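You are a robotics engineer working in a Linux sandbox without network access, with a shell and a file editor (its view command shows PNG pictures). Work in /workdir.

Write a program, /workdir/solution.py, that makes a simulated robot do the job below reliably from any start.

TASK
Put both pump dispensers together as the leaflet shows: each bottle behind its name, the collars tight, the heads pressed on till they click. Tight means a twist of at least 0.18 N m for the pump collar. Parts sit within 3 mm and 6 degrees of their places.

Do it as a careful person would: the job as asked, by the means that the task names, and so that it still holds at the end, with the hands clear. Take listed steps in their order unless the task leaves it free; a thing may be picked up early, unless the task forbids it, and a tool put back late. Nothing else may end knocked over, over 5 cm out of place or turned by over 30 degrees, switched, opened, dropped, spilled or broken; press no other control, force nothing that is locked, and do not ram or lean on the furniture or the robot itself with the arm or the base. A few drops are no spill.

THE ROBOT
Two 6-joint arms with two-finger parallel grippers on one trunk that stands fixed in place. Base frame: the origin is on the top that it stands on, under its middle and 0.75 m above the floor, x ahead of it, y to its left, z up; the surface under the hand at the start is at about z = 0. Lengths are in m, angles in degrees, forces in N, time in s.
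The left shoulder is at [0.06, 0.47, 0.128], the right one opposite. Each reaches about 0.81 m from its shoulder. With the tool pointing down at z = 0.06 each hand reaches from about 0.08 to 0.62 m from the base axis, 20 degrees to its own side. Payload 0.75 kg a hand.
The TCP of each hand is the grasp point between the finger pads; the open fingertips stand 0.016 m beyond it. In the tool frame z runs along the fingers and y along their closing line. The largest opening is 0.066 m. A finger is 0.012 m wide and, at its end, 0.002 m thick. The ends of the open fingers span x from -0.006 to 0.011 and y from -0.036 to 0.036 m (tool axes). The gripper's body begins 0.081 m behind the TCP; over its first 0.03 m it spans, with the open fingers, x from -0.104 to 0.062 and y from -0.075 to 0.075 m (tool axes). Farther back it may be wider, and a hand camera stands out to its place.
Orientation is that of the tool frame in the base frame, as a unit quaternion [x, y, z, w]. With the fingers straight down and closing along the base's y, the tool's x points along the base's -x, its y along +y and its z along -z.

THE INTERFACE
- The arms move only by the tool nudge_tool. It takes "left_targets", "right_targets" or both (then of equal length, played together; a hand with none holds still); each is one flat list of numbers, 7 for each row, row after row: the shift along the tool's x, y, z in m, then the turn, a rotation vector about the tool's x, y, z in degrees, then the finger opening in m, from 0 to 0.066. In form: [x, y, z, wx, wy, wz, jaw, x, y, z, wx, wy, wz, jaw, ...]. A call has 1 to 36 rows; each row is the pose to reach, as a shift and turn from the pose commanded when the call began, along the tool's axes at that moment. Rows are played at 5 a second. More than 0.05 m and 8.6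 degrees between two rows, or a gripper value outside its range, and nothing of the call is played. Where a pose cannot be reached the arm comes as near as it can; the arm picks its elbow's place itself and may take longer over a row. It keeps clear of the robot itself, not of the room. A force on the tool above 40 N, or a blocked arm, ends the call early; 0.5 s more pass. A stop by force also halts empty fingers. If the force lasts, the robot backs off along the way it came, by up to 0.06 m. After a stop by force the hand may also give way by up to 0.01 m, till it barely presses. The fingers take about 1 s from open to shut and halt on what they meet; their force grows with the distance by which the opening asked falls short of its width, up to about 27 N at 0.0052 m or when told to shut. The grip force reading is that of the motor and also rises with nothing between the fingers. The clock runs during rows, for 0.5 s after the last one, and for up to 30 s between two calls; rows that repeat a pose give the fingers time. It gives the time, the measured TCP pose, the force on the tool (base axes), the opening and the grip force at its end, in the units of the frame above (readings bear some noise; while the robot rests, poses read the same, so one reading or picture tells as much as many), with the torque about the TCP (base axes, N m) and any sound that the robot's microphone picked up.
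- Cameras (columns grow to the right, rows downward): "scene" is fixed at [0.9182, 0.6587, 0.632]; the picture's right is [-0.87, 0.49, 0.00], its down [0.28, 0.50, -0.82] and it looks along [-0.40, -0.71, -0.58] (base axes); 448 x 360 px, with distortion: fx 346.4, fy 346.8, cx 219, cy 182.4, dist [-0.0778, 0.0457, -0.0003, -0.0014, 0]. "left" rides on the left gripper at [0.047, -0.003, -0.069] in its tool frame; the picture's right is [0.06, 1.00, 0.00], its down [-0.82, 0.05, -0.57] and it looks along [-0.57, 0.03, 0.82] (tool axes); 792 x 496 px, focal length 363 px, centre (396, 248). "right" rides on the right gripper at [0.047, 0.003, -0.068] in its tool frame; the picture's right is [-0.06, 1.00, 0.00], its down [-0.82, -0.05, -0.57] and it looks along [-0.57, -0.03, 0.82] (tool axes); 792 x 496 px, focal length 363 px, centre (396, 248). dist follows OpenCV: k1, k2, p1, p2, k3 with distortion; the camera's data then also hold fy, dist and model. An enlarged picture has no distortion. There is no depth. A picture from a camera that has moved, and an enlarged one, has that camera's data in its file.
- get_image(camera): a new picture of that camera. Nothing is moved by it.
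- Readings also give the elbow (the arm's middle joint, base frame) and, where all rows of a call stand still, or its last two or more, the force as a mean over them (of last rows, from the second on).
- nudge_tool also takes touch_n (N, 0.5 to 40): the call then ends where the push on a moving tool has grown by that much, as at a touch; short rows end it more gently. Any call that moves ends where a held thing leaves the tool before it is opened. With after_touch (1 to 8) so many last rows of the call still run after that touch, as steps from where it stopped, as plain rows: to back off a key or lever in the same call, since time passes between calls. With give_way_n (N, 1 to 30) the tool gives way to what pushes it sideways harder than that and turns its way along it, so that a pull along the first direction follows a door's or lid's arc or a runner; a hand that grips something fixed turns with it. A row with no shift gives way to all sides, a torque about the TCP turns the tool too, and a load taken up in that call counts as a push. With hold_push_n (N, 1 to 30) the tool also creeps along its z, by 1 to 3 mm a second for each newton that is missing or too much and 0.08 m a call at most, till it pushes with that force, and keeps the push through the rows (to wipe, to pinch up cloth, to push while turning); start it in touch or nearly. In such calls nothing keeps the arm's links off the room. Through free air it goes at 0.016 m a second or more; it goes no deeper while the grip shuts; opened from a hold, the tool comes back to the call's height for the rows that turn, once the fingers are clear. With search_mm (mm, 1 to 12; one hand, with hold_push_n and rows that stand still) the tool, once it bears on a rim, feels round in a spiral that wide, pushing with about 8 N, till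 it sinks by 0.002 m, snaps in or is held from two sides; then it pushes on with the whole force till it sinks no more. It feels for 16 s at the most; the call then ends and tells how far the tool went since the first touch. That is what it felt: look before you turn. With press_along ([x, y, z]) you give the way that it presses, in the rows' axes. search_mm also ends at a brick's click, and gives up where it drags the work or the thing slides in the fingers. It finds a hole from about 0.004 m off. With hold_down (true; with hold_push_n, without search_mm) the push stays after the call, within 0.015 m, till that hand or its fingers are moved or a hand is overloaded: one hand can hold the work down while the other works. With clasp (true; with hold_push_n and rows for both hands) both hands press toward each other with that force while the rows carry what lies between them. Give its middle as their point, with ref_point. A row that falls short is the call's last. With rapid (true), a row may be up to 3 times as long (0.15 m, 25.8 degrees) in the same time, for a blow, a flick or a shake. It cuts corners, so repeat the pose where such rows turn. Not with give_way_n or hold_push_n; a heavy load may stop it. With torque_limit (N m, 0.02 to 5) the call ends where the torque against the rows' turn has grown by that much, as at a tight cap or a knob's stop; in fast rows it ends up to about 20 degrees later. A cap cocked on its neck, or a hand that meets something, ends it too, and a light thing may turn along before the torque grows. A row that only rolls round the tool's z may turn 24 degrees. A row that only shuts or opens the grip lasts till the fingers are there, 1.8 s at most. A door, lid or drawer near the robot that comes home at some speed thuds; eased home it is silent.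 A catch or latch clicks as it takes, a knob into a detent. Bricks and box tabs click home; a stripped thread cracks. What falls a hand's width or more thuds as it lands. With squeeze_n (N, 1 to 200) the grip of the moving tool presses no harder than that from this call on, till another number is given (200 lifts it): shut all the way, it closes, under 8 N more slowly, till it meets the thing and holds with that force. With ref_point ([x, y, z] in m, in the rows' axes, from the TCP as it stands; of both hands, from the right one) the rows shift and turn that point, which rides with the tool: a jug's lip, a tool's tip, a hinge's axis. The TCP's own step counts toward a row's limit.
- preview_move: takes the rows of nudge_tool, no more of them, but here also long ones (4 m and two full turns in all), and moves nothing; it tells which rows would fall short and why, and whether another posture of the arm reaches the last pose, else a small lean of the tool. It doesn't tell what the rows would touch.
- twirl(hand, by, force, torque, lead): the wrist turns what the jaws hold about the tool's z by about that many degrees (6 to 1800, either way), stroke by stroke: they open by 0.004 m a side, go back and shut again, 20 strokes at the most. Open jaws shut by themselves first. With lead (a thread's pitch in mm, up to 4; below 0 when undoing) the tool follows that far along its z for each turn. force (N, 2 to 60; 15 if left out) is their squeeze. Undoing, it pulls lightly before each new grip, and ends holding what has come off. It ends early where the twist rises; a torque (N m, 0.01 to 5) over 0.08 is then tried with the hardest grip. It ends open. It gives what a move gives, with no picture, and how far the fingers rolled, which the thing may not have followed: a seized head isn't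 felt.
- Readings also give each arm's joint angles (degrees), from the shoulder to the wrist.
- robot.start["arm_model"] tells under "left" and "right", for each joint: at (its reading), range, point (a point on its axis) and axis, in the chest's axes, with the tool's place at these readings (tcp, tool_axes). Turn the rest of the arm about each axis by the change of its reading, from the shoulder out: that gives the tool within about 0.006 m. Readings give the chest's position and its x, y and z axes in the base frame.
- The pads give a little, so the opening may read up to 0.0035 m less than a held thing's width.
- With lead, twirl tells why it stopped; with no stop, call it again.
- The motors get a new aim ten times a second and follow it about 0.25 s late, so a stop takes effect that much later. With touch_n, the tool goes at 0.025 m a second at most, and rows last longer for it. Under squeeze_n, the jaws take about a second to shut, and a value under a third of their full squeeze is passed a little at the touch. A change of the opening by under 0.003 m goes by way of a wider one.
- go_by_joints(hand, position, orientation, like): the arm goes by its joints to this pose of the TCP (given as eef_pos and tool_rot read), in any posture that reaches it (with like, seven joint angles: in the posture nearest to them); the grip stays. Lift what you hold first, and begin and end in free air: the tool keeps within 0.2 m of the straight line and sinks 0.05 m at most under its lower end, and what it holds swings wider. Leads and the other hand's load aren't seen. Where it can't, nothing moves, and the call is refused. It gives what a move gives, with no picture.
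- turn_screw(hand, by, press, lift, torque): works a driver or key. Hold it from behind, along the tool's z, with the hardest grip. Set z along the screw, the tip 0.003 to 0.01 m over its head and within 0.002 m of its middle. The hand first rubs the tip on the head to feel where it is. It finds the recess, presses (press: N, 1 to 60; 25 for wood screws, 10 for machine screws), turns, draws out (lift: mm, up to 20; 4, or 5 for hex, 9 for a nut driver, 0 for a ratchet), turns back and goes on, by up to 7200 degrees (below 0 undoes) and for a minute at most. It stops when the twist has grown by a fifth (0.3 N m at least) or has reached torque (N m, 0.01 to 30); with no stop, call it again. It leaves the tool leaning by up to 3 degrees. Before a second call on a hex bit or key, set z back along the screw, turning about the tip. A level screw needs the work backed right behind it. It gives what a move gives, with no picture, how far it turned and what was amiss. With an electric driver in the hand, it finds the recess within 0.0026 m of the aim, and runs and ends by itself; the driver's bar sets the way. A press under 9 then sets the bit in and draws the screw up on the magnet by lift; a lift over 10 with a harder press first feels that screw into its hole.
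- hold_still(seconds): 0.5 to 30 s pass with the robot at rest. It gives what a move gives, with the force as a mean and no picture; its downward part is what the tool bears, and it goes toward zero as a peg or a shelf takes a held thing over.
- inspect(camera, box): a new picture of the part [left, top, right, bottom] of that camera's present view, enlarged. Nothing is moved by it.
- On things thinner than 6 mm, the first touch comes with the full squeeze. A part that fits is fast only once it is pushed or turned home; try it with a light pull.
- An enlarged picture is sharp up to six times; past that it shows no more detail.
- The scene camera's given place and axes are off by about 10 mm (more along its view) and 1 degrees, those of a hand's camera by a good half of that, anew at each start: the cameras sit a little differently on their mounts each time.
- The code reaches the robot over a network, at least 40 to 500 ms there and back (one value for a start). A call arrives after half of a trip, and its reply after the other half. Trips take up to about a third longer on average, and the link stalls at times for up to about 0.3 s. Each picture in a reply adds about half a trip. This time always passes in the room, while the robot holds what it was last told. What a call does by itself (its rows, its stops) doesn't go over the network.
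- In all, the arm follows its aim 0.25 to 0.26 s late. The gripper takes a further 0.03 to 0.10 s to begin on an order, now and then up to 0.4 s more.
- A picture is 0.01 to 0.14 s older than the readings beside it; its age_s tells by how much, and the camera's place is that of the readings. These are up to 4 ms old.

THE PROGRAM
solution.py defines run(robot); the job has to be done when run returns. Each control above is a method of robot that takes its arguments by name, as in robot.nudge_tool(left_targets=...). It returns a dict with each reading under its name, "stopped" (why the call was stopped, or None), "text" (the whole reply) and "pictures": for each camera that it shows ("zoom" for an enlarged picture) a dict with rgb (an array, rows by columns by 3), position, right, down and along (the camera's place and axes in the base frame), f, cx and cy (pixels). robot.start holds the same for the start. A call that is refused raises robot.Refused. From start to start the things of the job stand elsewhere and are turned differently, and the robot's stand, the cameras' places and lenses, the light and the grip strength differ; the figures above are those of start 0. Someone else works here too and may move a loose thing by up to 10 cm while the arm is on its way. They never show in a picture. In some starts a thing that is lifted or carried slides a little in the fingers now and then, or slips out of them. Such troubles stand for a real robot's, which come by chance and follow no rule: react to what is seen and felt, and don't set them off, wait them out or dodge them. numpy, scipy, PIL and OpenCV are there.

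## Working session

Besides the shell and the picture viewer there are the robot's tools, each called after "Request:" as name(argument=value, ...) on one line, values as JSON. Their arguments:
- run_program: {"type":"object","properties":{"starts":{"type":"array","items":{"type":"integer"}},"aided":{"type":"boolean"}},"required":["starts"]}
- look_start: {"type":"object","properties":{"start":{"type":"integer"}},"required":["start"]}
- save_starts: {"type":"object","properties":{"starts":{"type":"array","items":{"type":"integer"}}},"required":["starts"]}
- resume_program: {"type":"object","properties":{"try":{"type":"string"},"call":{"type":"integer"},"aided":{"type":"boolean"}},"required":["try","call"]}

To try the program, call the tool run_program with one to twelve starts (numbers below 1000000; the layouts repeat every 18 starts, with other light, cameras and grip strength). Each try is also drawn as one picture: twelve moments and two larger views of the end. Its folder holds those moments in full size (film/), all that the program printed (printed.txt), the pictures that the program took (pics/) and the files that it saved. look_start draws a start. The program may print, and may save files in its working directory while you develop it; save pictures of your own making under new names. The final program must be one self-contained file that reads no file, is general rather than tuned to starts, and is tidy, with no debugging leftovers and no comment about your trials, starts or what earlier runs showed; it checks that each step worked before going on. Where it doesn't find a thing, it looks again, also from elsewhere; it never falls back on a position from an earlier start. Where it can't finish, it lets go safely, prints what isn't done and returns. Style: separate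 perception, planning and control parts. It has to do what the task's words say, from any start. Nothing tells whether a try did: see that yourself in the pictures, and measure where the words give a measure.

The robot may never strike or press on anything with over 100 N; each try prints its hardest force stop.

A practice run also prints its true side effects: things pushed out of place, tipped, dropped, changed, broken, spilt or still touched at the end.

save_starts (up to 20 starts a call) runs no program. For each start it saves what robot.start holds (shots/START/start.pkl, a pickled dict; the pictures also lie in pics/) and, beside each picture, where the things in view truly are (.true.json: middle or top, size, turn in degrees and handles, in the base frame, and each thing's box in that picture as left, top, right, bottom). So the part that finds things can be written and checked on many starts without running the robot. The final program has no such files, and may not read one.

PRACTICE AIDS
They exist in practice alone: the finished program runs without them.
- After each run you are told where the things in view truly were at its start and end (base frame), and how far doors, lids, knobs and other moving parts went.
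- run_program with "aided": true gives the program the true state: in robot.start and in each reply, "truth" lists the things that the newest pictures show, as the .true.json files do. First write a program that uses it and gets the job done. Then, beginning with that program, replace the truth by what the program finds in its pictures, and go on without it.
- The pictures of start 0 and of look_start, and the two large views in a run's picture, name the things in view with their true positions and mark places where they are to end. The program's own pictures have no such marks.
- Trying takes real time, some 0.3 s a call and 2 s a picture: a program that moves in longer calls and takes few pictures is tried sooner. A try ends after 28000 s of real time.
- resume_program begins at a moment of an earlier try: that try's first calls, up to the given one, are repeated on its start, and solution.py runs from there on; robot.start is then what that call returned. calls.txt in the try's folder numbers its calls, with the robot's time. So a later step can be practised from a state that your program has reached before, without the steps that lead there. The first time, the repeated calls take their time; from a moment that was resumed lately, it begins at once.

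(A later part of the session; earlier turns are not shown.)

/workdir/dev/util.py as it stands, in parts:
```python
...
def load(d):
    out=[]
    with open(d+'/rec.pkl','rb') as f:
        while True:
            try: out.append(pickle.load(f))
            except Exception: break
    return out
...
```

```bash
cd /workdir && cat dev/src/d_vision.py dev/kin.py dev/base.py
```

```text
# --------------------------------------------------------------------------
# Perception: matching shapes to the edges in a picture
# --------------------------------------------------------------------------

DIRECTIONS = 12


def sample(image, places):
    places = np.asarray(places, np.float32)
    return cv2.remap(image, places[..., 0], places[..., 1], cv2.INTER_LINEAR, borderMode=cv2.BORDER_REPLICATE)


class View:
    """A picture with its camera. `masked` marks pixels to ignore, `covers` lists (shape, pose) in front."""

    def __init__(self, picture, eye):
        self.rgb = np.asarray(picture["rgb"], np.float32)
        self.f = float(picture["f"])
        self.centre = np.array([picture["cx"], picture["cy"]], float) - 0.5
        self.size = np.array(self.rgb.shape[1::-1])
        self.eye = eye
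        self.masked = np.zeros(self.rgb.shape[:2], bool)
        self.covers = []
        self.smooth = cv2.GaussianBlur(self.rgb, (0, 0), 0.8)
        self.gx = cv2.Scharr(self.smooth, -1, 1, 0, scale=1 / 32)
        self.gy = cv2.Scharr(self.smooth, -1, 0, 1, scale=1 / 32)
        grain = np.percentile(np.sqrt((self.gx[::3, ::3] ** 2).mean(2)), 40)
        self.faint = 1.6 * grain + 0.1 + 0.008 * cv2.blur(self.smooth.mean(2), (7, 7))
        self._distances = None

    def project(self, points):
        local = (points - self.eye.p) @ self.eye.R
        return self.centre + self.f * local[..., :2] / np.maximum(local[..., 2:], 1.0)

    def ray(self, pixel):
        flat = (np.asarray(pixel, float) - self.centre) / self.f
        return unit(np.concatenate([flat, np.ones_like(flat[..., :1])], -1)) @ self.eye.R.T

    def on_plane(self, pixel, height):
        ray = self.ray(pixel)
        return self.eye.p + ray * (height - self.eye.p[2]) / np.minimum(ray[..., 2:], -1e-3)

    def scale_at(self, point):
        """Pixels per millimetre."""
        return self.f / max((point - self.eye.p) @ self.eye.R[:, 2], 20.0)

    def shows(self, points):
        pixels = self.project(points)
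        index = np.clip(np.rint(pixels), 0, self.size - 1).astype(int)
        shown = np.all((pixels > 2) & (pixels < self.size - 3), -1) & ~self.masked[index[..., 1], index[..., 0]]
        for shape, pose in self.covers:
            shown &= ~shape.hides(pose.inverse() @ points, pose.inverse() @ self.eye.p)
        return shown

    def outline(self, shape, pose, clip=True):
        """The shape's visible edge points, with their pixels and their normals in the picture."""
        points, tangents = shape.edges(pose.inverse() @ self.eye.p)
        points, tangents = pose @ points, tangents @ pose.R.T
        if clip:
            shown = self.shows(points)
            points, tangents = points[shown], tangents[shown]
        pixels = self.project(points)
        return points, pixels, unit(self.project(points + 0.01 * tangents) - pixels)[:, ::-1] * [1, -1]

    def edges_near(self, pixels, normals, reach):
        """For each pixel, the offset along its normal to the likeliest edge, and how clear that is (0 to 1)."""
        offsets = np.arange(-np.ceil(reach) - 0.5, np.ceil(reach) + 0.75, 0.5)
        tangents = normals[:, ::-1] * [-1, 1]
        places = pixels[:, None] + offsets[:, None] * normals[:, None]
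        gx, gy = (np.mean([sample(g, places + side * tangents[:, None]) for side in (-1.5, 0, 1.5)], 0)
                  for g in (self.gx, self.gy))
        nx, ny = normals[:, None, :1], normals[:, None, 1:]
        across = np.sqrt(((gx * nx + gy * ny) ** 2).mean(2))
        askew = np.sqrt(((gy * nx - gx * ny) ** 2).mean(2))
        before, peak, after = across[:, :-2], across[:, 1:-1], across[:, 2:]
        ratio = peak / sample(self.faint, places)[:, 1:-1]
        valid = (peak >= before) & (peak > after) & (askew[:, 1:-1] < 0.45 * peak) & (ratio > 1)
        exact = offsets[1:-1] + 0.25 * (before - after) / np.minimum(before - 2 * peak + after, -1e-6)
        merit = np.where(valid, np.log1p(ratio) * np.exp(-np.minimum((exact / reach) ** 2, 9)), 0)
        best = np.arange(len(pixels)), merit.argmax(1)
        clear = np.where(valid[best], 1 - np.exp(-(ratio[best] - 0.7) / 1.2), 0)
        return np.where(valid[best], exact[best], 0), clear

    def distances(self):
        """For each edge direction, a map of the distance to the nearest such edge; -1 where nothing is seen."""
        if self._distances is None:
            xx, yy, xy = (cv2.GaussianBlur((a * b).mean(2), (0, 0), 0.7)
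                          for a, b in ((self.gx, self.gx), (self.gy, self.gy), (self.gx, self.gy)))
            angle = 0.5 * np.arctan2(2 * xy, xx - yy)
            strength = 100 * np.minimum(np.sqrt(np.hypot(xx - yy, 2 * xy)) / self.faint, 150)
            dx, dy = (np.int16(strength * part(angle)) for part in (np.cos, np.sin))
            thin = (cv2.Canny(dx, dy, 110, 190, L2gradient=True) > 0) & ~self.masked
            maps = []
            for k in range(DIRECTIONS):
                alike = thin & (np.abs(wrap(angle - k * np.pi / DIRECTIONS, np.pi)) < 1.05 * np.pi / DIRECTIONS)
                distance = cv2.distanceTransform(np.uint8(~alike), cv2.DIST_L2, 3)
                maps.append(np.pad(np.where(self.masked, -1, np.minimum(distance, 99)), 1, constant_values=-1))
            self._distances = np.array(maps, np.float32)
        return self._distances


def scan(view, shape, pose, shifts, slack, most=130):
    """How well the shape matches at each of many shifts, with edges counted up to `slack` mm away."""
    points, _, normals = view.outline(shape, pose, clip=False)
    chosen = np.linspace(0, len(points) - 1, min(most, len(points))).astype(int)
    kinds = np.rint(np.arctan2(normals[chosen, 1], normals[chosen, 0]) * DIRECTIONS / np.pi).astype(int) % DIRECTIONS
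    local = np.float32((points[chosen] - view.eye.p) @ view.eye.R)
    maps, scores = view.distances(), []
    for batch in np.array_split(np.float32(shifts @ view.eye.R), 1 + len(shifts) // 3000):
        scale = np.float32(view.f) / np.maximum(local[:, 2] + batch[:, 2:], 1)
        u, v = (np.clip((local[:, k] + batch[:, k:k + 1]) * scale + np.float32(view.centre[k] + 1.5),
                        0, view.size[k] + 1).astype(np.int32) for k in (0, 1))
        distance = maps[kinds, v, u]
        match = np.maximum(1 - (distance / (slack * scale + 1)) ** 2, 0)
        scores.append(np.where(distance < 0, 0.25, match).mean(1))
    return np.concatenate(scores)


def best_apart(shifts, scores, count, apart):
    """Indices of the best scores whose shifts lie some way from each other."""
    scores, chosen = scores.copy(), []
    while len(chosen) < count and np.isfinite(scores.max()):
        chosen.append(int(scores.argmax()))
        scores[np.linalg.norm(shifts - shifts[chosen[-1]], axis=1) < apart] = -np.inf
    return chosen


@dataclass
class Match:
    pose: Pose
    score: float        # share of the visible outline that lies on edges
    count: int          # outline points in view
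    info: np.ndarray    # what the pictures tell about the pose, as an inverse covariance


def edge_equations(view, shape, pose, reach):
    """Linear equations that tie a step of the pose to the edges found near the shape's outline."""
    points, pixels, normals = view.outline(shape, pose)
    if not len(points):
        return np.zeros((0, 6)), np.zeros(0), np.zeros(0)
    offsets, clear = view.edges_near(pixels, normals, reach)
    local = (points - view.eye.p) @ view.eye.R
    depth = np.maximum(local[:, 2:], 1.0)
    pull = np.hstack([normals, -(normals * local[:, :2]).sum(1, keepdims=True) / depth]) * view.f / depth
    pull = pull @ view.eye.R.T
    return np.hstack([pull, np.radians(np.cross(points - pose.p, pull))]), offsets, clear


def stiffness(sigmas, frame=np.eye(3)):
    """Inverse covariance of a pose with these six deviations along and about the axes of a frame."""
    axes = np.kron(np.eye(2), frame)
    return axes @ np.diag(1 / np.square(np.asarray(sigmas, float))) @ axes.T


def refine(views, shape, pose, prior, anchor=None, reaches=(5, 3.5, 2.5, 2, 1.5)):
    """Draws the shape onto the pictures' edges; `prior` is the stiffness that ties it to `anchor`."""
    anchor = anchor or pose
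    for reach in reaches:
        slopes, offsets, clear = (np.concatenate(parts) for parts in
                                  zip(*(edge_equations(view, shape, pose, reach) for view in views)))
        away, step = pose.step_from(anchor), np.zeros(6)
        for width in (0.6 * reach, 0.4 * reach, 0.3 * reach):
            weights = clear / (1 + ((offsets - slopes @ step) / width) ** 2) ** 2
            info = slopes.T @ (slopes * weights[:, None]) / 0.7 ** 2
            step = np.linalg.solve(info + prior, slopes.T @ (weights * offsets) / 0.7 ** 2 - prior @ away)
        pose = pose.stepped(step)
    agreement = clear * np.exp(-0.5 * ((offsets - slopes @ step) / 0.8) ** 2)
    return Match(pose, float(agreement.sum() / max(len(clear), 12)), len(clear), info)


import numpy as np
from scipy.spatial.transform import Rotation as Rot
SH={'left':np.array([0.06,0.47,0.128]),'right':np.array([0.06,-0.47,0.128])}
SG={'left':np.array([-1,1,1,-1,1,-1.]),'right':np.ones(6)}
def rz(a):
    c,s=np.cos(np.radians(a)),np.sin(np.radians(a)); return np.array([[c,-s,0],[s,c,0],[0,0,1]])
def ry(a):
    c,s=np.cos(np.radians(a)),np.sin(np.radians(a)); return np.array([[c,0,s],[0,1,0],[-s,0,c]])
def chain(h,q):
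    R1=rz(q[0]); R2=R1@ry(q[1]); e=SH[h]+R2@[0.05955,0,0.3]; R3=R2@ry(q[2]); w=e+R3[:,2]*0.3
    R4=R3@rz(q[3]); R5=R4@ry(q[4]); R6=R5@rz(q[5])
    return w+R6[:,2]*0.1998,R6,np.array([SH[h],SH[h],e,w,w,w]),np.array([R1[:,2],R2[:,1],R3[:,1],R4[:,2],R5[:,1],R6[:,2]])
def fk(h,q): return chain(h,q)[:2]
def ik(h,p,R):
    w=p-R[:,2]*0.1998-SH[h]; q1=np.degrees(np.arctan2(w[1],w[0])); r=np.hypot(w[0],w[1]); d=np.hypot(r,w[2]); a=np.hypot(0.05955,0.3); b=0.3; o=np.degrees(np.arctan2(0.05955,0.3))
    q3=np.degrees(np.arccos(np.clip((d*d-a*a-b*b)/(2*a*b),-1,1)))+o
    q2=np.degrees(np.arctan2(r,w[2])-np.arccos(np.clip((d*d+a*a-b*b)/(2*a*d),-1,1)))-o
    M=(rz(q1)@ry(q2+q3)).T@R
    return np.array([q1,q2,q3,*np.degrees([np.arctan2(M[1,2],M[0,2]),np.arccos(M[2,2]),np.arctan2(M[2,1],-M[2,0])])])
def tool_R(head,tilt): return rz(head)@ry(180-tilt)
def readq(r,h): return np.array(r[h+'_joint angles'])[[0,1,3,4,5,6]]*SG[h]
def readpose(r,h): return np.array(r[h+'_eef_pos']),Rot.from_quat(r[h+'_tool_rot']).as_matrix()
import time, pickle
import numpy as np, cv2
from scipy.spatial.transform import Rotation as Rot
np.set_printoptions(precision=4, suppress=True, linewidth=200)
SH={'left':np.array([0.06,0.47,0.128]),'right':np.array([0.06,-0.47,0.128])}
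_f=open('log.txt','w')
def log(*a): print(*a,file=_f,flush=True)
def tool_R(head, tilt):
    return (Rot.from_euler('z',head,degrees=True)*Rot.from_euler('y',180-tilt,degrees=True)).as_matrix()
def radial(hand,p):
    d=np.array(p)[:2]-SH[hand][:2]; return np.degrees(np.arctan2(d[1],d[0]))
def rv(R): return Rot.from_matrix(R).as_rotvec(degrees=True)
class Rec:
    def __init__(s,robot):
        s.robot=robot; s.start=robot.start; s.Refused=robot.Refused; s.f=open('rec.pkl','wb'); s.n=0; s.tag=''
        s.put('start',{},robot.start)
    def put(s,name,kw,r):
        r2={k:v for k,v in r.items() if k!='pictures'}
        r2['pictures']={k:{a:b for a,b in v.items() if a!='rgb'} for k,v in r.get('pictures',{}).items()} if name in('start','get_image','inspect') else {}
        pickle.dump((s.n,s.tag,name,kw,r2),s.f); s.f.flush(); s.n+=1
    def __getattr__(s,name):
        def f(**kw):
            r=getattr(s.robot,name)(**kw); s.put(name,kw,r); return r
        return f
class Arm:
    def __init__(s,robot,hand):
        s.r=robot; s.h=hand; s.take(robot.start); s.cp=s.p.copy(); s.cR=s.R.copy(); s.jaw=min(0.066,s.gap)
    def take(s,r):
        s.last=r
        s.p=np.array(r[s.h+'_eef_pos']); s.R=Rot.from_quat(r[s.h+'_tool_rot']).as_matrix(); s.gap=r[s.h+'_finger_gap']
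        s.f=np.array(r[s.h+'_ft_force']); s.q=np.array(r[s.h+'_joint angles']); s.tq=np.array(r[s.h+'_wrist_torque'])
        if 'commanded pose is now' in r['text']: s.cp=s.p.copy(); s.cR=s.R.copy()
    def extra(s):
        return [l for l in s.last['text'].split('\n') if not l.startswith(('left_','right_','chest','clock','stops so far')) and 'joints allow' not in l]
    def joints(s,p,R):
        r=s.r.go_by_joints(hand=s.h,position=list(map(float,p)),orientation=list(map(float,Rot.from_matrix(R).as_quat())))
        s.cp=np.array(p,float); s.cR=R.copy(); s.take(r); return r
    def move(s,p=None,R=None,jaw=None,step=0.03,turn=6,hold=0,**kw):
        p=s.cp if p is None else np.array(p,float); R=s.cR if R is None else R
        if jaw is not None: s.jaw=jaw
        d=s.cR.T@(p-s.cp); w=rv(s.cR.T@R)
        n=int(min(36-hold,max(1,np.ceil(np.linalg.norm(d)/step),np.ceil(np.linalg.norm(w)/turn))))
        rows=[]
        for i in list(range(1,n+1))+[n]*hold: rows+=list(d*i/n)+list(w*i/n)+[s.jaw]
        r=s.r.nudge_tool(**{s.h+'_targets':[float(x) for x in rows]},**kw)
        s.cp=p.copy(); s.cR=R.copy(); s.take(r)
        if s.extra(): log('   >>',s.extra())
        return r
    def say(s,tag=''):
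        log(tag,s.h,'t',s.last['clock'],'p',s.p,'err',np.round((s.p-s.cp)*1000,1),'rot',np.round(rv(s.R@s.cR.T),2),'f',s.f,'gap',s.gap,s.last[s.h+'_gripper_force'],'q',s.q[[0,1,3,4,5,6]])
def things(r,name): return [t for t in r.get('truth',[]) if name in t['name']]
```

```bash
cd /workdir && cat dev/geo.py dev/fingers.py dev/util.py dev/armerr.py dev/e3.py; cat dev/dims.json | tr -d '\n '
```

```text
# parametrised shapes for offline measuring
import glob
for f in ('a_geometry','b_solids','d_vision'): exec(open(f'/workdir/dev/src/{f}.py').read())
import json,os
from util import *
import kin
D=dict(tu0=-50,tu1=262,tv0=-50,tv1=145,tr=1.5,
 se_r=16,se_z=6,se_top=10,se_ri=10.6,se_rc=12,se_zc=8.5,se_rp=13,se_zp=2,se_rp0=11.5,
 ba_r=6,ba_z=19,pe_r=5.7,pe_z=14.5,
 fl_r=15.7,fl_z0=99,fl_z1=107,fl_rc=10.5,fl_ri=8.3,fl_zc=104.5,bo_r=10,st_r=14.5,st_ri=11.5,st_z=78,
 pi_r0=7.5,pi_z0=11,pi_r1=5.5,pi_z1=36,pi_r2=4,pi_z2=42.8,pi_r3=2.8,pi_z3=44,ri_r=12,ri_ri=8.7,ri_z=7,
 co_r=20.2,co_z=28,co_ri=6.8,co_g=24,co_u=217,
 he_r=12.5,he_z=20.3,he_rt=10.8,he_zt=22,he_g=8,he_u=213.5,sp_w=4,sp_l=43.5,sp_z0=15,sp_z1=21.5,
 ne_r=16,ne_ri=13.5,ne_z0=88,ne_z=104,bt_w=25,bt_rr=6,bt_z=75,
 sr_r=6.8,sr_w=0.7,sr_t0=0.0,sr_n=5,sr_z0=0.7,sr_z1=24.3,
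 ho_l=90,ho_w=42.5,ho_z=8,ho_r=2.5,po_c=42,po_o=32,po_i=26,po_ch=28,po_z=38,po_zc=35.5)
if os.path.exists('/workdir/dev/dims.json'): D.update(json.load(open('/workdir/dev/dims.json')))
def rect(x0,x1,y0,y1,z,out=1,up=1,trim=0):
    x0,x1=min(x0,x1),max(x0,x1); y0,y1=min(y0,y1),max(y0,y1); t=trim
    return [((x0+t,y0,z),(x1-t,y0,z),(0,-out,up)),((x0+t,y1,z),(x1-t,y1,z),(0,out,up)),((x0,y0+t,z),(x0,y1-t,z),(-out,0,up)),((x1,y0+t,z),(x1,y1-t,z),(out,0,up))]
class NS:
    def __init__(s,d): s.__dict__.update(d)
_L=Lathe
def Lathe(prof,at=(0,0,0),b=0.4):
    out=[]; n=len(prof)
    for i,c in enumerate(prof):
        a=unit(np.subtract(c[:2],prof[i-1][:2])); e=unit(np.subtract(prof[(i+1)%n][:2],c[:2]))
        out.append(c[:2] if len(c)==3 or c[0]==0 else (*c,b if abs(a@e)<0.3 else 0))
    return _L(out,at)
def tray(D,sg):
    d=NS(D); S=[]
    S+=[Rods(rect(d.tu0+d.tr,d.tu1-d.tr,sg*(d.tv0+d.tr),sg*(d.tv1-d.tr),-d.tr),d.tr)]
    S+=[Lathe([(d.se_ri,0,0),(d.se_rp0,0,0),(d.se_rp,d.se_zp),(d.se_rp,d.se_z,0),(d.se_r,d.se_z),(d.se_r,d.se_top),(d.se_rc,d.se_top),(d.se_ri,d.se_zc)],(-10,sg*100,0),d.se_b)]
    S+=[Sphere(d.ba_r,(60,sg*100,d.ba_z)),Lathe([(0,0),(d.pe_r,0,0),(d.pe_r,d.pe_z),(0,d.pe_z)],(60,sg*100,0))]
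    S+=[Lathe([(d.fl_ri,60,0),(d.bo_r,60,0),(d.bo_r,d.fl_z0,0),(d.fl_r,d.fl_z0),(d.fl_r,d.fl_z1),(d.fl_rc,d.fl_z1),(d.fl_ri,d.fl_zc)],(85,0,0),d.fl_b),Lathe([(d.st_ri,0,0),(d.st_r,0,0),(d.st_r,d.st_z),(d.st_ri,d.st_z)],(85,0,0))]
    S+=[Lathe([(0,0),(d.pi_r0,0),(d.pi_r0,d.pi_z0),(d.pi_r1,d.pi_z0,0),(d.pi_r1,d.pi_z1),(d.pi_r2,d.pi_z1,0),(d.pi_r2,d.pi_z2),(d.pi_r3,d.pi_z3),(0,d.pi_z3)],(155,0,0),d.pi_b),Lathe([(d.ri_ri,0,0),(d.ri_r,0,0),(d.ri_r,d.ri_z),(d.ri_ri,d.ri_z)],(155,0,0))]
    S+=[Lathe([(d.co_ri,0,0),(d.co_r,0,0),(d.co_r,d.co_z),(d.co_ri,d.co_z)],(d.co_u,sg*100,0),d.co_b)]
    u=d.he_u
    S+=[Lathe([(0,0),(d.he_r,0),(d.he_r,d.he_z),(d.he_rt,d.he_zt),(0,d.he_zt)],(u,0,0)),Block((u,-d.sp_w+.4,d.sp_z0+.4),(u+d.sp_l-.4,d.sp_w-.4,d.sp_z1-.4)),
        Rods([((u+12,s*(d.sp_w-1),z),(u+d.sp_l-1,s*(d.sp_w-1),z),(0,s,k)) for s in(-1,1) for z,k in((d.sp_z0+1,-1),(d.sp_z1-1,1))]+[((u+d.sp_l-1,-3,z),(u+d.sp_l-1,3,z),(1,0,k)) for z,k in((d.sp_z0+1,-1),(d.sp_z1-1,1))],1)]
    w=d.bt_w-d.bt_rr
    S+=[Lathe([(d.ne_ri,d.ne_z0,0),(d.ne_r,d.ne_z0,0),(d.ne_r,d.ne_z),(d.ne_ri,d.ne_z)],b=d.ne_b),Rods([((a*w,b*w,4),(a*w,b*w,72),(a,b,0)) for a in(-1,1) for b in(-1,1)],d.bt_rr),Block((-23,-23,0),(23,23,78))]
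    if D.get('coil'): 
        c=Coil(d.sr_r,d.sr_w,[(d.sr_t0-d.sr_e,d.sr_z0),(d.sr_t0,d.sr_z0),(d.sr_t0+d.sr_n,d.sr_z1),(d.sr_t0+d.sr_n+d.sr_e,d.sr_z1)]); cl=c.centre_line; c.centre_line=lambda t: cl(t)+[135,sg*100,0]; S.append(c)
    return Shape(S,1.7)
def holder(D,sg=0):
    d=NS(D); r=d.ho_r
    S=[Rods(rect(-d.ho_w+r,d.ho_w-r,-d.ho_l+r,d.ho_l-r,d.ho_z-r),r),Block((-41,-88.5,0),(41,88.5,7))]
    for s in(-1,1):
        c=s*d.po_c; o=d.po_o; i=d.po_i; h=d.po_ch
        S+=[Lines(rect(-o,o,c-o,c+o,d.po_z)+rect(-i,i,c-i,c+i,d.po_zc,-1,0.3,1)+rect(-h,h,c-h,c+h,d.po_z,-0.3,1,3)+[((a*o,c+b*o,13),(a*o,c+b*o,36),(a,b,0)) for a in(-1,1) for b in(-1,1)])]
        for a in(-1,1): S+=[Block((a*i,c-o,0),(a*o,c+o,d.po_zc)),Block((-o,c+a*i,0),(o,c+a*o,d.po_zc)),Block((a*h,c-o,0),(a*o,c+o,d.po_z)),Block((-o,c+a*h,0),(o,c+a*o,d.po_z))]
    return Shape(S,3)
def eye_of(p): return Pose(np.array(p['position'])*1000,Rotation.from_matrix(np.array([p['right'],p['down'],p['along']]).T).as_matrix())
def draw(view,items,scale=1,gamma=0.7):
    im=np.uint8(255*(view.rgb[...,::-1]/255)**gamma); im=cv2.resize(im,None,fx=scale,fy=scale,interpolation=cv2.INTER_CUBIC)
    for shape,pose in items:
        _,px,n=view.outline(shape,pose)
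        if len(px)==0: continue
        off,cl=view.edges_near(px,n,2)
        for (x,y),o,c in zip(px,off,cl):
            cv2.circle(im,(int(((x+.5)*scale-.5)*16),int(((y+.5)*scale-.5)*16)),18,(0,255,0) if c>0.3 and abs(o)<1 else (0,0,255),-1,cv2.LINE_AA,4)
    return im
from geo import *
MOUNT={}
for h in('left','right'):
    M=[]
    for s in range(18):
        d=pickle.load(open(f'../shots/{s}/start.pkl','rb')); p,R=kin.readpose(d,h); M.append(Pose(p*1000,R).inverse()@eye_of(d['pictures'][h]))
    MOUNT[h]=Pose(np.mean([m.p for m in M],0),Rotation.from_matrix([m.R for m in M]).mean().as_matrix()); print(h,MOUNT[h].p,rotvec_of(MOUNT[h].R),np.std([m.p for m in M],0))
F=dict(x0=8.2,x1=-1.7,z0=16.,z1=16.,y0=0.,t=2.0,ax=0.2,ay=0.44,cx=-0.366,cy=0.103)
def fingers(F,gap):
    f=NS(F); L=[]
    for s in(-1,1):
        y=gap/2+f.y0
        L+=[((f.x0+f.ax*2,s*(y+f.t+f.ay*2),f.z0-2),(f.x0+f.ax*38,s*(y+f.t+f.ay*38),f.z0-38),(1,s,0)),((f.x0,s*y,f.z0),(f.x1,s*y,f.z1),(0,-s,1)),((f.x1,s*y,f.z1),(f.x1+f.cx*60,s*(y+f.cy*60),f.z1-60),(-1,-s,0))]
    return Shape([Lines(L)],1.5)
groups=[]
for s in range(18):
    d=pickle.load(open(f'../shots/{s}/start.pkl','rb'))
    for h in('left','right'):
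        V=[(View(d['pictures'][h],MOUNT[h]),66)]
        for r in glob.glob(f'../runs/00[45]_start{s}'):
            for p in pics(r):
                if p['cam']==h and not p['zoom'] and any(k in p['tag'] for k in('jaw','over','spring')) and p['read'][h+'_finger_gap']>0.005:
                    p['rgb']=rgb(p); V.append((View(p,MOUNT[h]),p['read'][h+'_finger_gap']*1000))
        v=V[min(1,len(V)-1)][0]; sh=fingers(F,66); G=grid((10,1),(10,1),(10,2))@v.eye.R.T
        sc=scan(v,sh,Pose(),G,1.0); v._distances=None
        m=max((refine([v],sh,Pose(G[i]),stiffness([5,5,5,1,1,1]),Pose(),reaches=(9,6,4,3,2)) for i in best_apart(G,sc,5,2.5)),key=lambda m:m.score)
        groups.append([s,h,V,m.pose,m.score])
keys=list(F); F0=dict(F); sig=dict(x0=.3,x1=.3,z0=.3,z1=.3,y0=1,t=1,ax=.2,ay=.2,cx=.2,cy=.1)
for it,reach in enumerate((14,10,8,6,5,4,3,2,2,2)):
    n=len(keys)+6*len(groups); H=np.zeros((n,n)); g=np.zeros(n); res=[]
    for gi,G in enumerate(groups):
        s,h,V,pose,_=G; idx=list(range(len(keys)))+list(range(len(keys)+6*gi,len(keys)+6*gi+6)); sc=[]
        if it in(4,6):
            v=V[min(1,len(V)-1)][0]; sh=fingers(F,66); GG=grid((10,1),(10,1),(10,2))@v.eye.R.T
            s_=scan(v,sh,Pose(),GG,1.0); v._distances=None
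            pose=G[3]=max((refine([v],sh,Pose(GG[i]),stiffness([5,5,5,1,1,1]),Pose(),reaches=(9,6,4,3,2)) for i in best_apart(GG,s_,5,2.5)),key=lambda m:m.score).pose
        for v,gap in V:
            sh=fingers(F,gap); pts,px,nn=v.outline(sh,pose,clip=False); ok=v.shows(pts)
            J,off,cl=edge_equations(v,sh,pose,reach)
            JF=np.array([((v.outline(fingers({**F,k:F[k]+1e-4},gap),pose,clip=False)[1]-px)*nn).sum(1)[ok]/1e-4 for k in keys]).T
            J=np.hstack([JF,J]); w=cl/(1+(off/(0.4*reach))**2)**2/0.5**2
            H[np.ix_(idx,idx)]+=J.T@(J*w[:,None]); g[idx]+=J.T@(w*off); res+=list(np.abs(off[cl>0.5])); sc.append(np.mean((cl>0.3)&(np.abs(off)<1)))
        P=stiffness([3,3,3,.4,.4,.4]); H[np.ix_(idx[-6:],idx[-6:])]+=P; g[idx[-6:]]-=P@pose.step_from(Pose()); G[4]=np.mean(sc)
    for i,k in enumerate(keys): H[i,i]+=1/sig[k]**2; g[i]-=(F[k]-F0[k])/sig[k]**2
    x=np.linalg.solve(H,g)
    for i,k in enumerate(keys): F[k]+=x[i]
    for gi,G in enumerate(groups): G[3]=G[3].stepped(x[len(keys)+6*gi:][:6])
print(np.median(res),{k:round(float(v),3) for k,v in F.items()})
E=np.array([(G[3].inverse()@MOUNT[G[1]]).step_from(MOUNT[G[1]]) for G in groups]); print(E.mean(0),E.std(0),np.abs(E).max(0)); print(np.round([G[4] for G in groups],2)); print(E[:,:3].T.round(1),np.median(E,0))
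pickle.dump({(G[0],G[1]):((G[3].inverse()@MOUNT[G[1]]).p,(G[3].inverse()@MOUNT[G[1]]).R) for G in groups},open('mounts.pkl','wb'))
import pickle,glob,cv2,numpy as np,os
np.set_printoptions(precision=4,suppress=True,linewidth=200)
def load(d):
    out=[]
    with open(d+'/rec.pkl','rb') as f:
        while True:
            try: out.append(pickle.load(f))
            except Exception: break
    return out
def pics(d):
    out=[]; last=None; files=sorted((f for f in glob.glob(d+'/pics/*.png') if not os.path.basename(f).startswith('000_')),key=lambda f:int(os.path.basename(f).split('_')[0]))
    for n,tag,name,kw,r in load(d):
        if 'left_eef_pos' in r: last=r
        if name in('get_image','inspect'):
            (k,p),=r['pictures'].items(); p=dict(p); p['file']=files[len(out)] if len(out)<len(files) else None; p['n']=n; p['tag']=tag; p['cam']=kw['camera']; p['read']=last; p['truth']=r.get('truth'); p['zoom']=name=='inspect'
            out.append(p)
    return out
def rgb(p): return cv2.imread(p['file'])[...,::-1].copy()
def sheet(ims,cols,out,w=None):
    ims=[i if i.ndim==3 else cv2.cvtColor(i,cv2.COLOR_GRAY2BGR) for i in ims]
    W=w or ims[0].shape[1]; H=int(ims[0].shape[0]*W/ims[0].shape[1])
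    ims=[cv2.resize(i,(W,H),interpolation=cv2.INTER_AREA if i.shape[1]>W else cv2.INTER_CUBIC) for i in ims]
    while len(ims)%cols: ims.append(ims[0]*0)
    cv2.imwrite(out,np.vstack([np.hstack(ims[i:i+cols]) for i in range(0,len(ims),cols)]))
from geo import *
np.set_printoptions(precision=2)
B={**pickle.load(open('ba_tray.pkl','rb')),**pickle.load(open('ba_holder.pkl','rb'))}
for s,h in((10,'left'),(10,'right'),(11,'left'),(1,'right'),(1,'left'),(14,'left'),(14,'right')):
    O=[(Pose(p,R),m) for p,R,m in B.values() if (m['s'],m['h'])==(s,h) and m['score']>0.65]
    for name,sq,sb,se in(('q+E',2,1e-3,[1,1,1,.3,.3,.3]),('E',1e-3,1e-3,[3]*6),('E+B',1e-3,[3,3,3,1,1,1],[3]*6),('all',2,[3,3,3,1,1,1],[3]*6)):
        def errs(x):
            out=[]
            for pose,m in O:
                tool=Pose(*m['tool']); q=kin.ik(h,tool.p/1000,tool.R); p,R=kin.fk(h,q+x[:6]); S=Pose(kin.SH[h]*1000)
                true=S.stepped(x[6:12])@S.inverse()@Pose(p*1000,R)@Pose().stepped(x[12:18]); k=18 if m['true'][0][2]>1 else 21
                out.append((true@tool.inverse()@pose).step_from(Pose(*m['true']).stepped(np.array([x[k],x[k+1],0,0,0,x[k+2]]))))
            return out
        W=[np.linalg.cholesky(np.linalg.inv(np.linalg.inv(m['info']/4+1e-4*np.eye(6))+np.diag([.3,.3,.3,.07,.07,.07])**2)).T for _,m in O]
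        r=least_squares(lambda x:np.concatenate([w@e for w,e in zip(W,errs(x))]+[x[:6]/sq,x[6:12]/sb,x[12:18]/se,x[18:]/.3]),np.zeros(24),loss='soft_l1',f_scale=2)
        E=np.array(errs(r.x)); print(s,h,len(O),name,'cost %.1f'%r.cost,np.median(np.abs(E),0),*(('q',r.x[:6],'B',r.x[6:12],'E',r.x[12:18]) if name=='all' else ()))
    print('   holder z',E[[m['true'][0][2]<1 for _,m in O],2])
def zooms(robot,h,names,side=1):
    robot.tag='full'; r=robot.get_image(camera=h); c=r['pictures'][h]
    for t in r['truth']:
        if 'size' in t and any(n in t['name'] for n in names) and (t['centre'][1]*side>0.1 or 'holder' in t['name']):
            d=np.array(t['centre'])-c['position']; z=d@c['along']
            cx,cy=396+363*(d@c['right'])/z,248+363*(d@c['down'])/z+15; hh=min(240,max(42,max(t['size'])*363/z*0.5+22)); w=hh*1.597
            if 'barrel' in t['name']: cy+=hh*0.4; hh*=0.6; w*=0.6
            if 'holder' in t['name']: hh*=0.6; w*=0.6
            cx=np.clip(cx,w,792-w); cy=np.clip(cy,hh,496-hh)
            robot.tag=t['name']; robot.inspect(camera=h,box=[int(cx-w),int(cy-hh),int(cx+w),int(cy+hh)])
def run(robot):
    robot=Rec(robot); T=robot.start
    h='left'; sg=-1; a=Arm(robot,h); b=Arm(robot,'right')
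    b.move([0.42,-0.3,0.26],step=0.04)
    bo=things(T,'hand rub')[0]; c=np.array(bo['centre']); yaw=np.radians(bo['yaw']-90); Y=np.degrees(yaw)
    u=np.array([np.cos(yaw),np.sin(yaw),0]); v=np.array([-u[1],u[0],0])*sg; c[2]=0
    a.move(c-0.02*u+0.07*v+[0,0,0.19],tool_R(Y,3),hold=2)
    zooms(robot,h,['seal','barrel'])
    a.move(c-0.03*u+0.11*v+[0,0,0.12],tool_R(Y,30))
    a.move(c-0.04*u+0.11*v+[0,0,0.035],tool_R(Y+8,38),hold=2)
    zooms(robot,h,['seal','ball','piston'])
    a.move(a.cp+[0,0,0.07])
    a.move(c+0.1*u+0.16*v+[0,0,0.1],tool_R(Y+25,30))
    a.move(c+0.1*u+0.15*v+[0,0,0.05],tool_R(Y+35,35),hold=2)
    zooms(robot,h,['spring','piston','collar','head','ball'])
    a.move(a.cp+[0,0,0.08])
    a.move(c-0.03*u+0.07*v+[0,0,0.12],tool_R(Y+55,30),hold=2)
    zooms(robot,h,['bottle','barrel'])
    a.move(a.cp+[0,0,0.08])
    a.move(c+0.14*u+0.04*v+[0,0,0.18],tool_R(Y-15,10))
    a.move(c+0.16*u+0.04*v+[0,0,0.11],tool_R(Y-15,10),hold=2)
    zooms(robot,h,['piston','collar','head','spring'])
    a.move(a.cp+[-0.04,0,0.08])
    H=np.array(things(T,'holder')[0]['centre']); H[2]=0
    for d,hd,tl in (([-0.03,0.03,0.13],-45,15),([-0.05,0.03,0.11],-15,20),([-0.02,0.09,0.11],-80,20)):
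        a.move(H+d,tool_R(hd,tl),hold=2); zooms(robot,h,['holder'])
{"tu0":-55.12549685918975,"tu1":265.2578190968288,"tv0":-54.49220426078021,"tv1":154.8995887358669,"tr":2.835542346181146,"se_r":16.121747172125573,"se_z":5.637719685440191,"se_top":9.999070687931354,"se_ri":10.846511808839722,"se_rc":11.812039735833586,"se_zc":8.871699360033071,"se_rp":12.64469598223774,"se_zp":0.44882336814567697,"se_rp0":11.5,"ba_r":5.893548927579475,"ba_z":18.908757650510598,"pe_r":5.535889280271316,"pe_z":13.916387616120264,"fl_r":16.08810843256686,"fl_z0":97.8961071735401,"fl_z1":107.05163162297244,"fl_rc":9.888609119446716,"fl_ri":7.9257149894261145,"fl_zc":104.94270776172084,"bo_r":10.49422724252713,"st_r":15.211941178806958,"st_ri":11.044182574065763,"st_z":74.0,"pi_r0":7.6597094942793795,"pi_z0":10.359291044789636,"pi_r1":5.349883346392866,"pi_z1":35.37930248271078,"pi_r2":3.9312515513587107,"pi_z2":42.35724429346215,"pi_r3":2.499182869022947,"pi_z3":43.995147680831835,"ri_r":12.301908067900596,"ri_ri":8.555242466532945,"ri_z":8.241828575051048,"co_r":20.381564091301883,"co_z":28.013327428200054,"co_ri":5.467067272779576,"co_g":24.0,"co_u":216.7594914632979,"he_r":12.174729192218093,"he_z":19.821165682359226,"he_rt":10.424283257781001,"he_zt":21.97426516173049,"he_g":8.0,"he_u":213.0086966395208,"sp_w":4.232226215681048,"sp_l":43.89858930760501,"sp_z0":13.103504429469844,"sp_z1":18.94215182190393,"ne_r":16.51018626091081,"ne_ri":14.336267460374641,"ne_z0":87.99999999982887,"ne_z":103.99806442053206,"bt_w":24.71804747404166,"bt_rr":6.810328480461642,"bt_z":75.0,"sr_r":6.8,"sr_w":0.7,"sr_t0":0.0,"sr_n":5.0,"sr_z0":0.7,"sr_z1":24.3,"ho_l":90.00477543469425,"ho_w":42.48984307457402,"ho_z":12.965664418186988,"ho_r":5.109840366094309,"po_c":45.773751772900155,"po_o":32.71294268072267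,"po_i":25.513602129665006,"po_ch":27.616193377361533,"po_z":37.99996017761248,"po_zc":36.02958622310126,"se_b":0.8122223017426968,"fl_b":0.6732833861473656,"pi_b":-0.008969514439841834,"co_b":0.6341437760909584,"ne_b":0.7235159362611913}
```

View /workdir/start0/pics/000_scene.png

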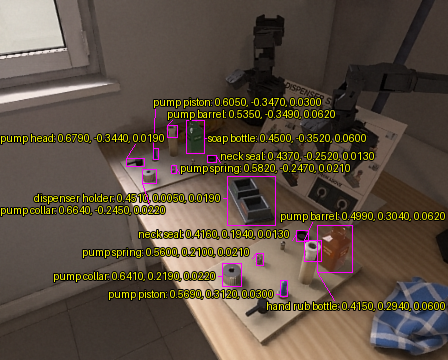

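```bash
cd /workdir && ls pics shots/0 shots/0/pics runs/006_start11 runs/006_start11/pics | head -100; python3 -c "
import json
for t in json.load(open('shots/0/pics/000_scene.true.json')): print(t)
" | head -40
```

```text
pics:

runs/006_start11:
calls.txt
film
film.png
log.txt
pics
printed.txt
rec.pkl
solution.py

runs/006_start11/pics:
000_left.json
000_left.png
000_right.json
000_right.png
000_scene.json
000_scene.png
003_left.json
003_left.png
004_zoom.json
004_zoom.png
005_zoom.json
005_zoom.png
009_left.json
009_left.png
010_zoom.json
010_zoom.png
011_zoom.json
011_zoom.png
012_zoom.json
012_zoom.png
017_left.json
017_left.png
018_zoom.json
018_zoom.png
019_zoom.json
019_zoom.png
020_zoom.json
020_zoom.png
021_zoom.json
021_zoom.png
025_left.json
025_left.png
026_zoom.json
026_zoom.png
027_zoom.json
027_zoom.png
032_left.json
032_left.png
033_zoom.json
033_zoom.png
034_zoom.json
034_zoom.png
035_zoom.json
035_zoom.png
039_left.json
039_left.png
040_zoom.json
040_zoom.png
042_left.json
042_left.png
043_zoom.json
043_zoom.png
046_left.json
046_left.png
047_zoom.json
047_zoom.png

shots/0:
pics
start.pkl

shots/0/pics:
000_left.json
000_left.png
000_left.true.json
000_right.json
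000_right.png
000_right.true.json
000_scene.json
000_scene.png
000_scene.true.json
time_s
things
```

```bash
cd /workdir && python3 -c "
import json,pickle
d=json.load(open('shots/0/pics/000_scene.true.json'))
for t in d['things']: print(t)
import numpy as np
for s in range(18):
    T={}
    for c in('scene','left','right'):
        for t in json.load(open(f'shots/{s}/pics/000_{c}.true.json'))['things']:
            if 'bottle' in t['name'] or 'holder' in t['name']: T[t['name']]=t
    d=pickle.load(open(f'shots/{s}/start.pkl','rb'))
    print(s,[(k[:6],np.round(v['centre'][:2],3).tolist(),round(v['yaw']-90)) for k,v in sorted(T.items())],np.round(d['left_eef_pos'],2),np.round(d['right_eef_pos'],2),np.round(d['pictures']['scene']['position'],2))
print(d['arm_model']['right'])
"
```

```text
{'name': 'dispenser holder', 'centre': [0.451, 0.005, 0.019], 'size': [0.18, 0.085, 0.038], 'yaw': 75.0, 'tilt': 0, 'foot_top_z': [0.0, 0.038], 'box': [227, 176, 275, 225]}
{'name': 'soap bottle', 'centre': [0.45, -0.352, 0.06], 'size': [0.05, 0.05, 0.104], 'yaw': 92.0, 'tilt': 0, 'foot_top_z': [0.008, 0.112], 'box': [186, 120, 204, 153]}
{'name': 'neck seal', 'centre': [0.437, -0.252, 0.013], 'size': [0.032, 0.032, 0.01], 'yaw': -88.0, 'tilt': 0, 'foot_top_z': [0.008, 0.018], 'box': [207, 155, 216, 162]}
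{'name': 'pump barrel', 'centre': [0.535, -0.349, 0.062], 'size': [0.032, 0.03, 0.107], 'yaw': -88.0, 'tilt': 0, 'foot_top_z': [0.008, 0.115], 'box': [167, 125, 177, 137]}
{'name': 'valve ball', 'centre': [0.507, -0.25, 0.027], 'size': [0.012, 0.012, 0.012], 'yaw': -88.0, 'tilt': 0, 'foot_top_z': [0.021, 0.033]}
{'name': 'pump spring', 'centre': [0.582, -0.247, 0.021], 'size': [0.015, 0.015, 0.025], 'yaw': -88.0, 'tilt': 0, 'foot_top_z': [0.008, 0.033], 'box': [171, 165, 176, 173]}
{'name': 'pump piston', 'centre': [0.605, -0.347, 0.03], 'size': [0.015, 0.015, 0.044], 'yaw': -88.0, 'tilt': 0, 'foot_top_z': [0.008, 0.052], 'box': [153, 148, 158, 159]}
{'name': 'hand rub bottle', 'centre': [0.415, 0.294, 0.06], 'size': [0.05, 0.05, 0.104], 'yaw': 96.0, 'tilt': 0, 'foot_top_z': [0.008, 0.112], 'box': [317, 225, 352, 272]}
{'name': 'neck seal', 'centre': [0.416, 0.194, 0.013], 'size': [0.032, 0.032, 0.01], 'yaw': -84.0, 'tilt': 0, 'foot_top_z': [0.008, 0.018], 'box': [296, 230, 308, 241]}
{'name': 'pump barrel', 'centre': [0.499, 0.304, 0.062], 'size': [0.032, 0.03, 0.107], 'yaw': -84.0, 'tilt': 0, 'foot_top_z': [0.008, 0.115], 'box': [304, 240, 321, 261]}
{'name': 'valve ball', 'centre': [0.485, 0.202, 0.027], 'size': [0.012, 0.012, 0.012], 'yaw': -84.0, 'tilt': 0, 'foot_top_z': [0.021, 0.033]}
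{'name': 'pump spring', 'centre': [0.56, 0.21, 0.021], 'size': [0.015, 0.015, 0.025], 'yaw': -84.0, 'tilt': 0, 'foot_top_z': [0.008, 0.033], 'box': [256, 253, 263, 265]}
{'name': 'pump piston', 'centre': [0.569, 0.312, 0.03], 'size': [0.015, 0.015, 0.044], 'yaw': -84.0, 'tilt': 0, 'foot_top_z': [0.008, 0.052], 'box': [280, 280, 287, 296]}
{'name': 'pump collar', 'centre': [0.664, -0.245, 0.022], 'size': [0.041, 0.041, 0.028], 'yaw': -88.0, 'tilt': 0, 'foot_top_z': [0.008, 0.036], 'box': [142, 169, 156, 183]}
{'name': 'pump head', 'centre': [0.679, -0.344, 0.019], 'size': [0.025, 0.056, 0.022], 'yaw': 92.0, 'tilt': 0, 'foot_top_z': [0.008, 0.03], 'box': [126, 158, 144, 166]}
{'name': 'pump collar', 'centre': [0.641, 0.219, 0.022], 'size': [0.041, 0.041, 0.028], 'yaw': -84.0, 'tilt': 0, 'foot_top_z': [0.008, 0.036], 'box': [222, 263, 241, 286]}
0 [('dispen', [0.451, 0.005], -15), ('hand r', [0.415, 0.294], 6), ('soap b', [0.45, -0.352], 2)] [0.36 0.21 0.22] [ 0.34 -0.1   0.22] [0.92 0.66 0.63]
1 [('dispen', [0.43, 0.028], 25), ('hand r', [0.447, 0.366], 2), ('soap b', [0.435, -0.316], -4)] [0.3  0.74 0.26] [ 0.28 -0.06  0.27] [ 0.82 -0.56  0.86]
2 [('dispen', [0.558, -0.02], 33), ('hand r', [0.442, 0.315], 3), ('soap b', [0.453, -0.347], 10)] [0.31 0.73 0.21] [ 0.32 -0.15  0.27] [ 0.96 -0.39  0.98]
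3 [('dispen', [0.619, -0.003], 18), ('hand r', [0.447, 0.368], -1), ('soap b', [0.447, -0.327], -2)] [0.37 0.19 0.22] [ 0.27 -0.1   0.27] [ 1.1  -0.47  0.74]
4 [('dispen', [0.532, 0.038], -2), ('hand r', [0.422, 0.336], -1), ('soap b', [0.439, -0.333], 2)] [0.37 0.19 0.22] [ 0.28 -0.07  0.24] [0.98 0.96 0.85]
5 [('dispen', [0.445, -0.021], 38), ('hand r', [0.432, 0.285], 15), ('soap b', [0.446, -0.34], 1)] [0.31 0.73 0.21] [ 0.32 -0.15  0.22] [ 1.27 -0.33  1.24]
6 [('dispen', [0.432, 0.022], 30), ('hand r', [0.442, 0.326], -1), ('soap b', [0.455, -0.352], 1)] [0.37 0.19 0.22] [ 0.27 -0.09  0.26] [0.89 0.72 0.63]
7 [('dispen', [0.493, 0.004], -13), ('hand r', [0.465, 0.375], 0), ('soap b', [0.442, -0.321], -1)] [0.3  0.74 0.26] [ 0.34 -0.08  0.22] [ 0.87 -0.55  0.89]
8 [('dispen', [0.502, 0.001], -6), ('hand r', [0.427, 0.304], -7), ('soap b', [0.452, -0.32], 0)] [0.33 0.13 0.22] [ 0.32 -0.14  0.22] [1.25 0.78 0.78]
9 [('dispen', [0.427, -0.011], -26), ('hand r', [0.443, 0.291], 9), ('soap b', [0.458, -0.34], 4)] [0.3  0.18 0.29] [ 0.32 -0.14  0.22] [0.91 0.85 1.  ]
10 [('dispen', [0.506, -0.009], -14), ('hand r', [0.437, 0.296], 8), ('soap b', [0.436, -0.311], -2)] [0.32 0.15 0.22] [ 0.33 -0.12  0.24] [1.19 0.36 0.65]
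11 [('dispen', [0.522, -0.065], -2), ('hand r', [0.417, 0.293], 0), ('soap b', [0.449, -0.347], 0)] [0.32 0.15 0.28] [ 0.33 -0.12  0.22] [0.92 0.42 0.84]
12 [('dispen', [0.455, -0.012], 21), ('hand r', [0.425, 0.305], 7), ('soap b', [0.443, -0.314], -5)] [0.31 0.73 0.21] [ 0.28 -0.09  0.27] [1.03 0.55 1.03]
13 [('dispen', [0.593, -0.055], 16), ('hand r', [0.411, 0.328], 2), ('soap b', [0.452, -0.353], 2)] [0.32 0.72 0.21] [ 0.33 -0.13  0.22] [1.01 0.6  1.04]
14 [('dispen', [0.619, -0.062], -10), ('hand r', [0.444, 0.357], -10), ('soap b', [0.443, -0.334], -3)] [0.37 0.18 0.22] [ 0.33 -0.13  0.22] [1.11 0.47 0.72]
15 [('dispen', [0.614, -0.045], 6), ('hand r', [0.425, 0.28], 18), ('soap b', [0.452, -0.338], -2)] [0.32 0.14 0.25] [ 0.34 -0.1   0.22] [ 1.12 -0.52  0.64]
16 [('dispen', [0.547, 0.015], 0), ('hand r', [0.43, 0.301], 3), ('soap b', [0.453, -0.344], 2)] [0.31 0.73 0.21] [ 0.33 -0.11  0.22] [ 0.76 -0.52  0.94]
17 [('dispen', [0.535, -0.008], 2), ('hand r', [0.416, 0.314], 1), ('soap b', [0.462, -0.327], 2)] [0.31 0.73 0.25] [ 0.34 -0.1   0.22] [ 1.09 -0.48  0.77]
{'at': [53.27, 22.81, 0.0, 60.47, 0.11, 97.98, 52.73], 'range': [[-175.0, 175.0], [-104.0, 70.0], [0.0, 0.0], [2.0, 178.0], [-175.0, 175.0], [-105.0, 126.0], [-175.0, 175.0]], 'point': [[0.06, -0.47, -0.048], [0.06, -0.47, 0.0], [0.06, -0.47, 0.0], [0.1624, -0.3328, 0.2535], [0.2812, -0.1736, 0.2769], [0.3405, -0.094, 0.2886], [0.339, -0.0957, 0.1839]], 'axis': [[0.0, 0.0, 1.0], [-0.8015, 0.598, 0.0], [0.0, 0.0, 0.0], [-0.8015, 0.598, 0.0], [0.5939, 0.796, 0.117], [-0.8016, 0.5978, 0.0019], [-0.0147, -0.0165, -0.9998]], 'slides': [False, False, False, False, False, False, False], 'tcp': [0.3377, -0.0973, 0.0889], 'tool_axes': [[-0.9999, -0.0088, 0.014], [-0.0091, 0.9998, -0.0164], [-0.0139, -0.0165, -0.9998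]]}
```

View /workdir/runs/006_start11/film.png

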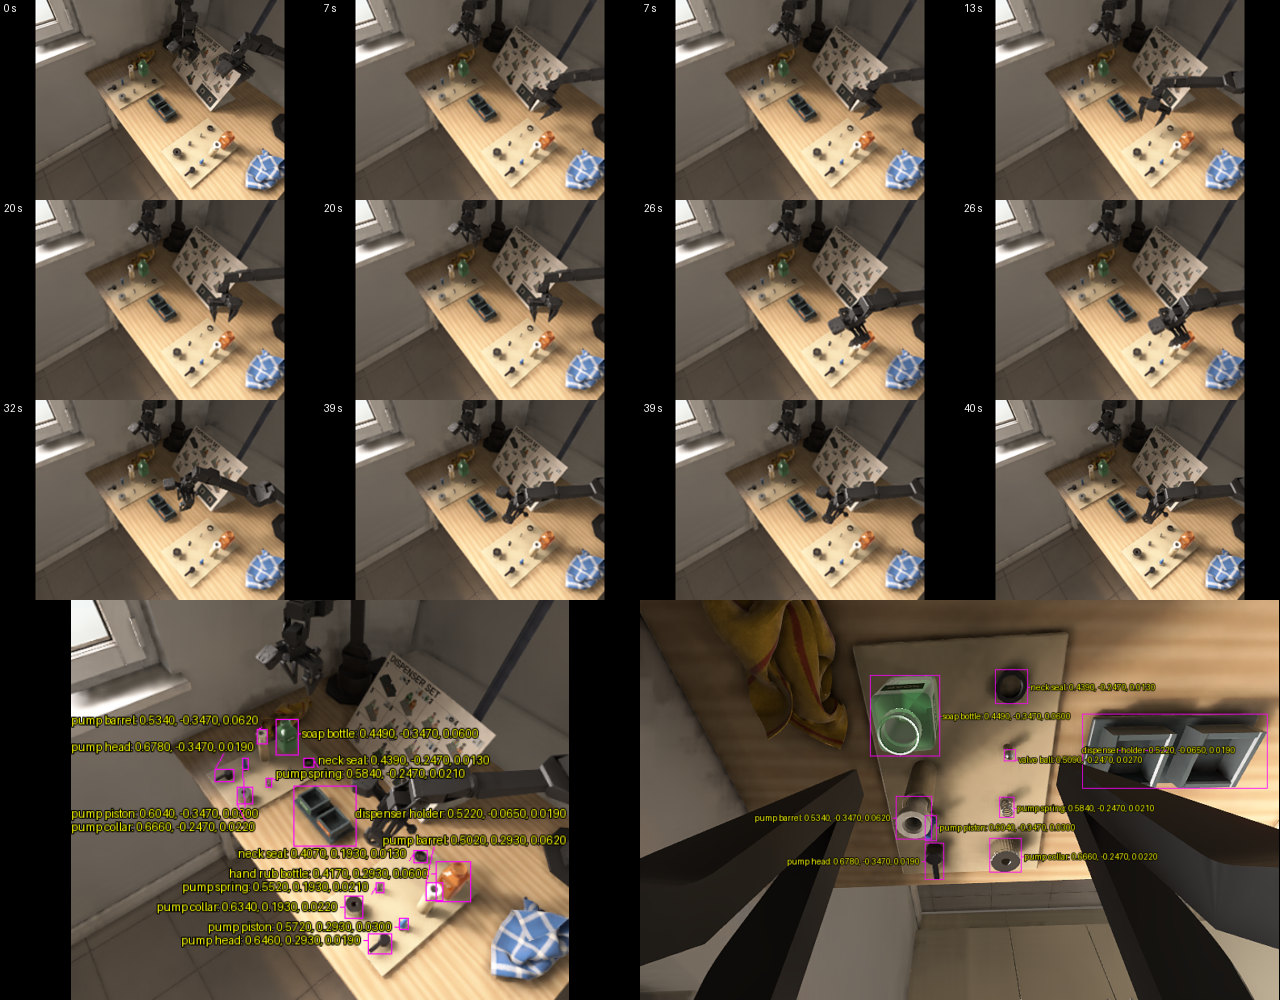

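```bash
cd /workdir && python3 -c "
import json,pickle
import numpy as np
names=set()
for s in range(18):
    T={}
    for c in('scene','left','right'):
        for t in json.load(open(f'shots/{s}/pics/000_{c}.true.json'))['things']:
            names.add(t['name'])
            if not any(k in t['name'] for k in ('pump','bottle','holder','seal','ball')): T[t['name']]=t
    print(s,[(k,v.get('centre'),v.get('size'),v.get('yaw'),v.get('tilt')) for k,v in sorted(T.items())])
print(names)
"; cat shots/0/things | head -c 600; ls runs/005_start10/film runs/005_start10/pics | head -60
```

```text
0 []
1 [('checked towel', [0.346, 0.5, 0.023], None, None, None), ('dispenser leaflet', [0.189, -0.069, 0.133], [0.42, 0.193, 0.265], 83.0, 0)]
2 []
3 []
4 []
5 []
6 []
7 []
8 []
9 []
10 []
11 []
12 []
13 []
14 []
15 []
16 [('dispenser leaflet', [0.226, -0.106, 0.133], [0.42, 0.193, 0.265], 85.0, 0)]
17 []
{'dispenser holder', 'pump piston', 'pump spring', 'valve ball', 'neck seal', 'pump barrel', 'hand rub bottle', 'dispenser leaflet', 'pump head', 'checked towel', 'soap bottle', 'pump collar'}
runs/005_start10/film:
00_0s.png
01_6s.png
02_12s.png
03_17s.png
04_22s.png
05_29s.png
06_41s.png
07_46s.png
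08_52s.png
09_59s.png
10_60s.png
11_60s.png

runs/005_start10/pics:
000_left.json
000_left.png
000_right.json
000_right.png
000_scene.json
000_scene.png
003_left.json
003_left.png
007_left.json
007_left.png
012_left.json
012_left.png
016_left.json
016_left.png
021_left.json
021_left.png
025_left.json
025_left.png
027_left.json
027_left.png
030_left.json
030_left.png
032_left.json
032_left.png
034_left.json
034_left.png
037_left.json
037_left.png
039_left.json
039_left.png
041_left.json
041_left.png
055_scene.json
055_scene.pngcat: shots/0/things: No such file or directory
```

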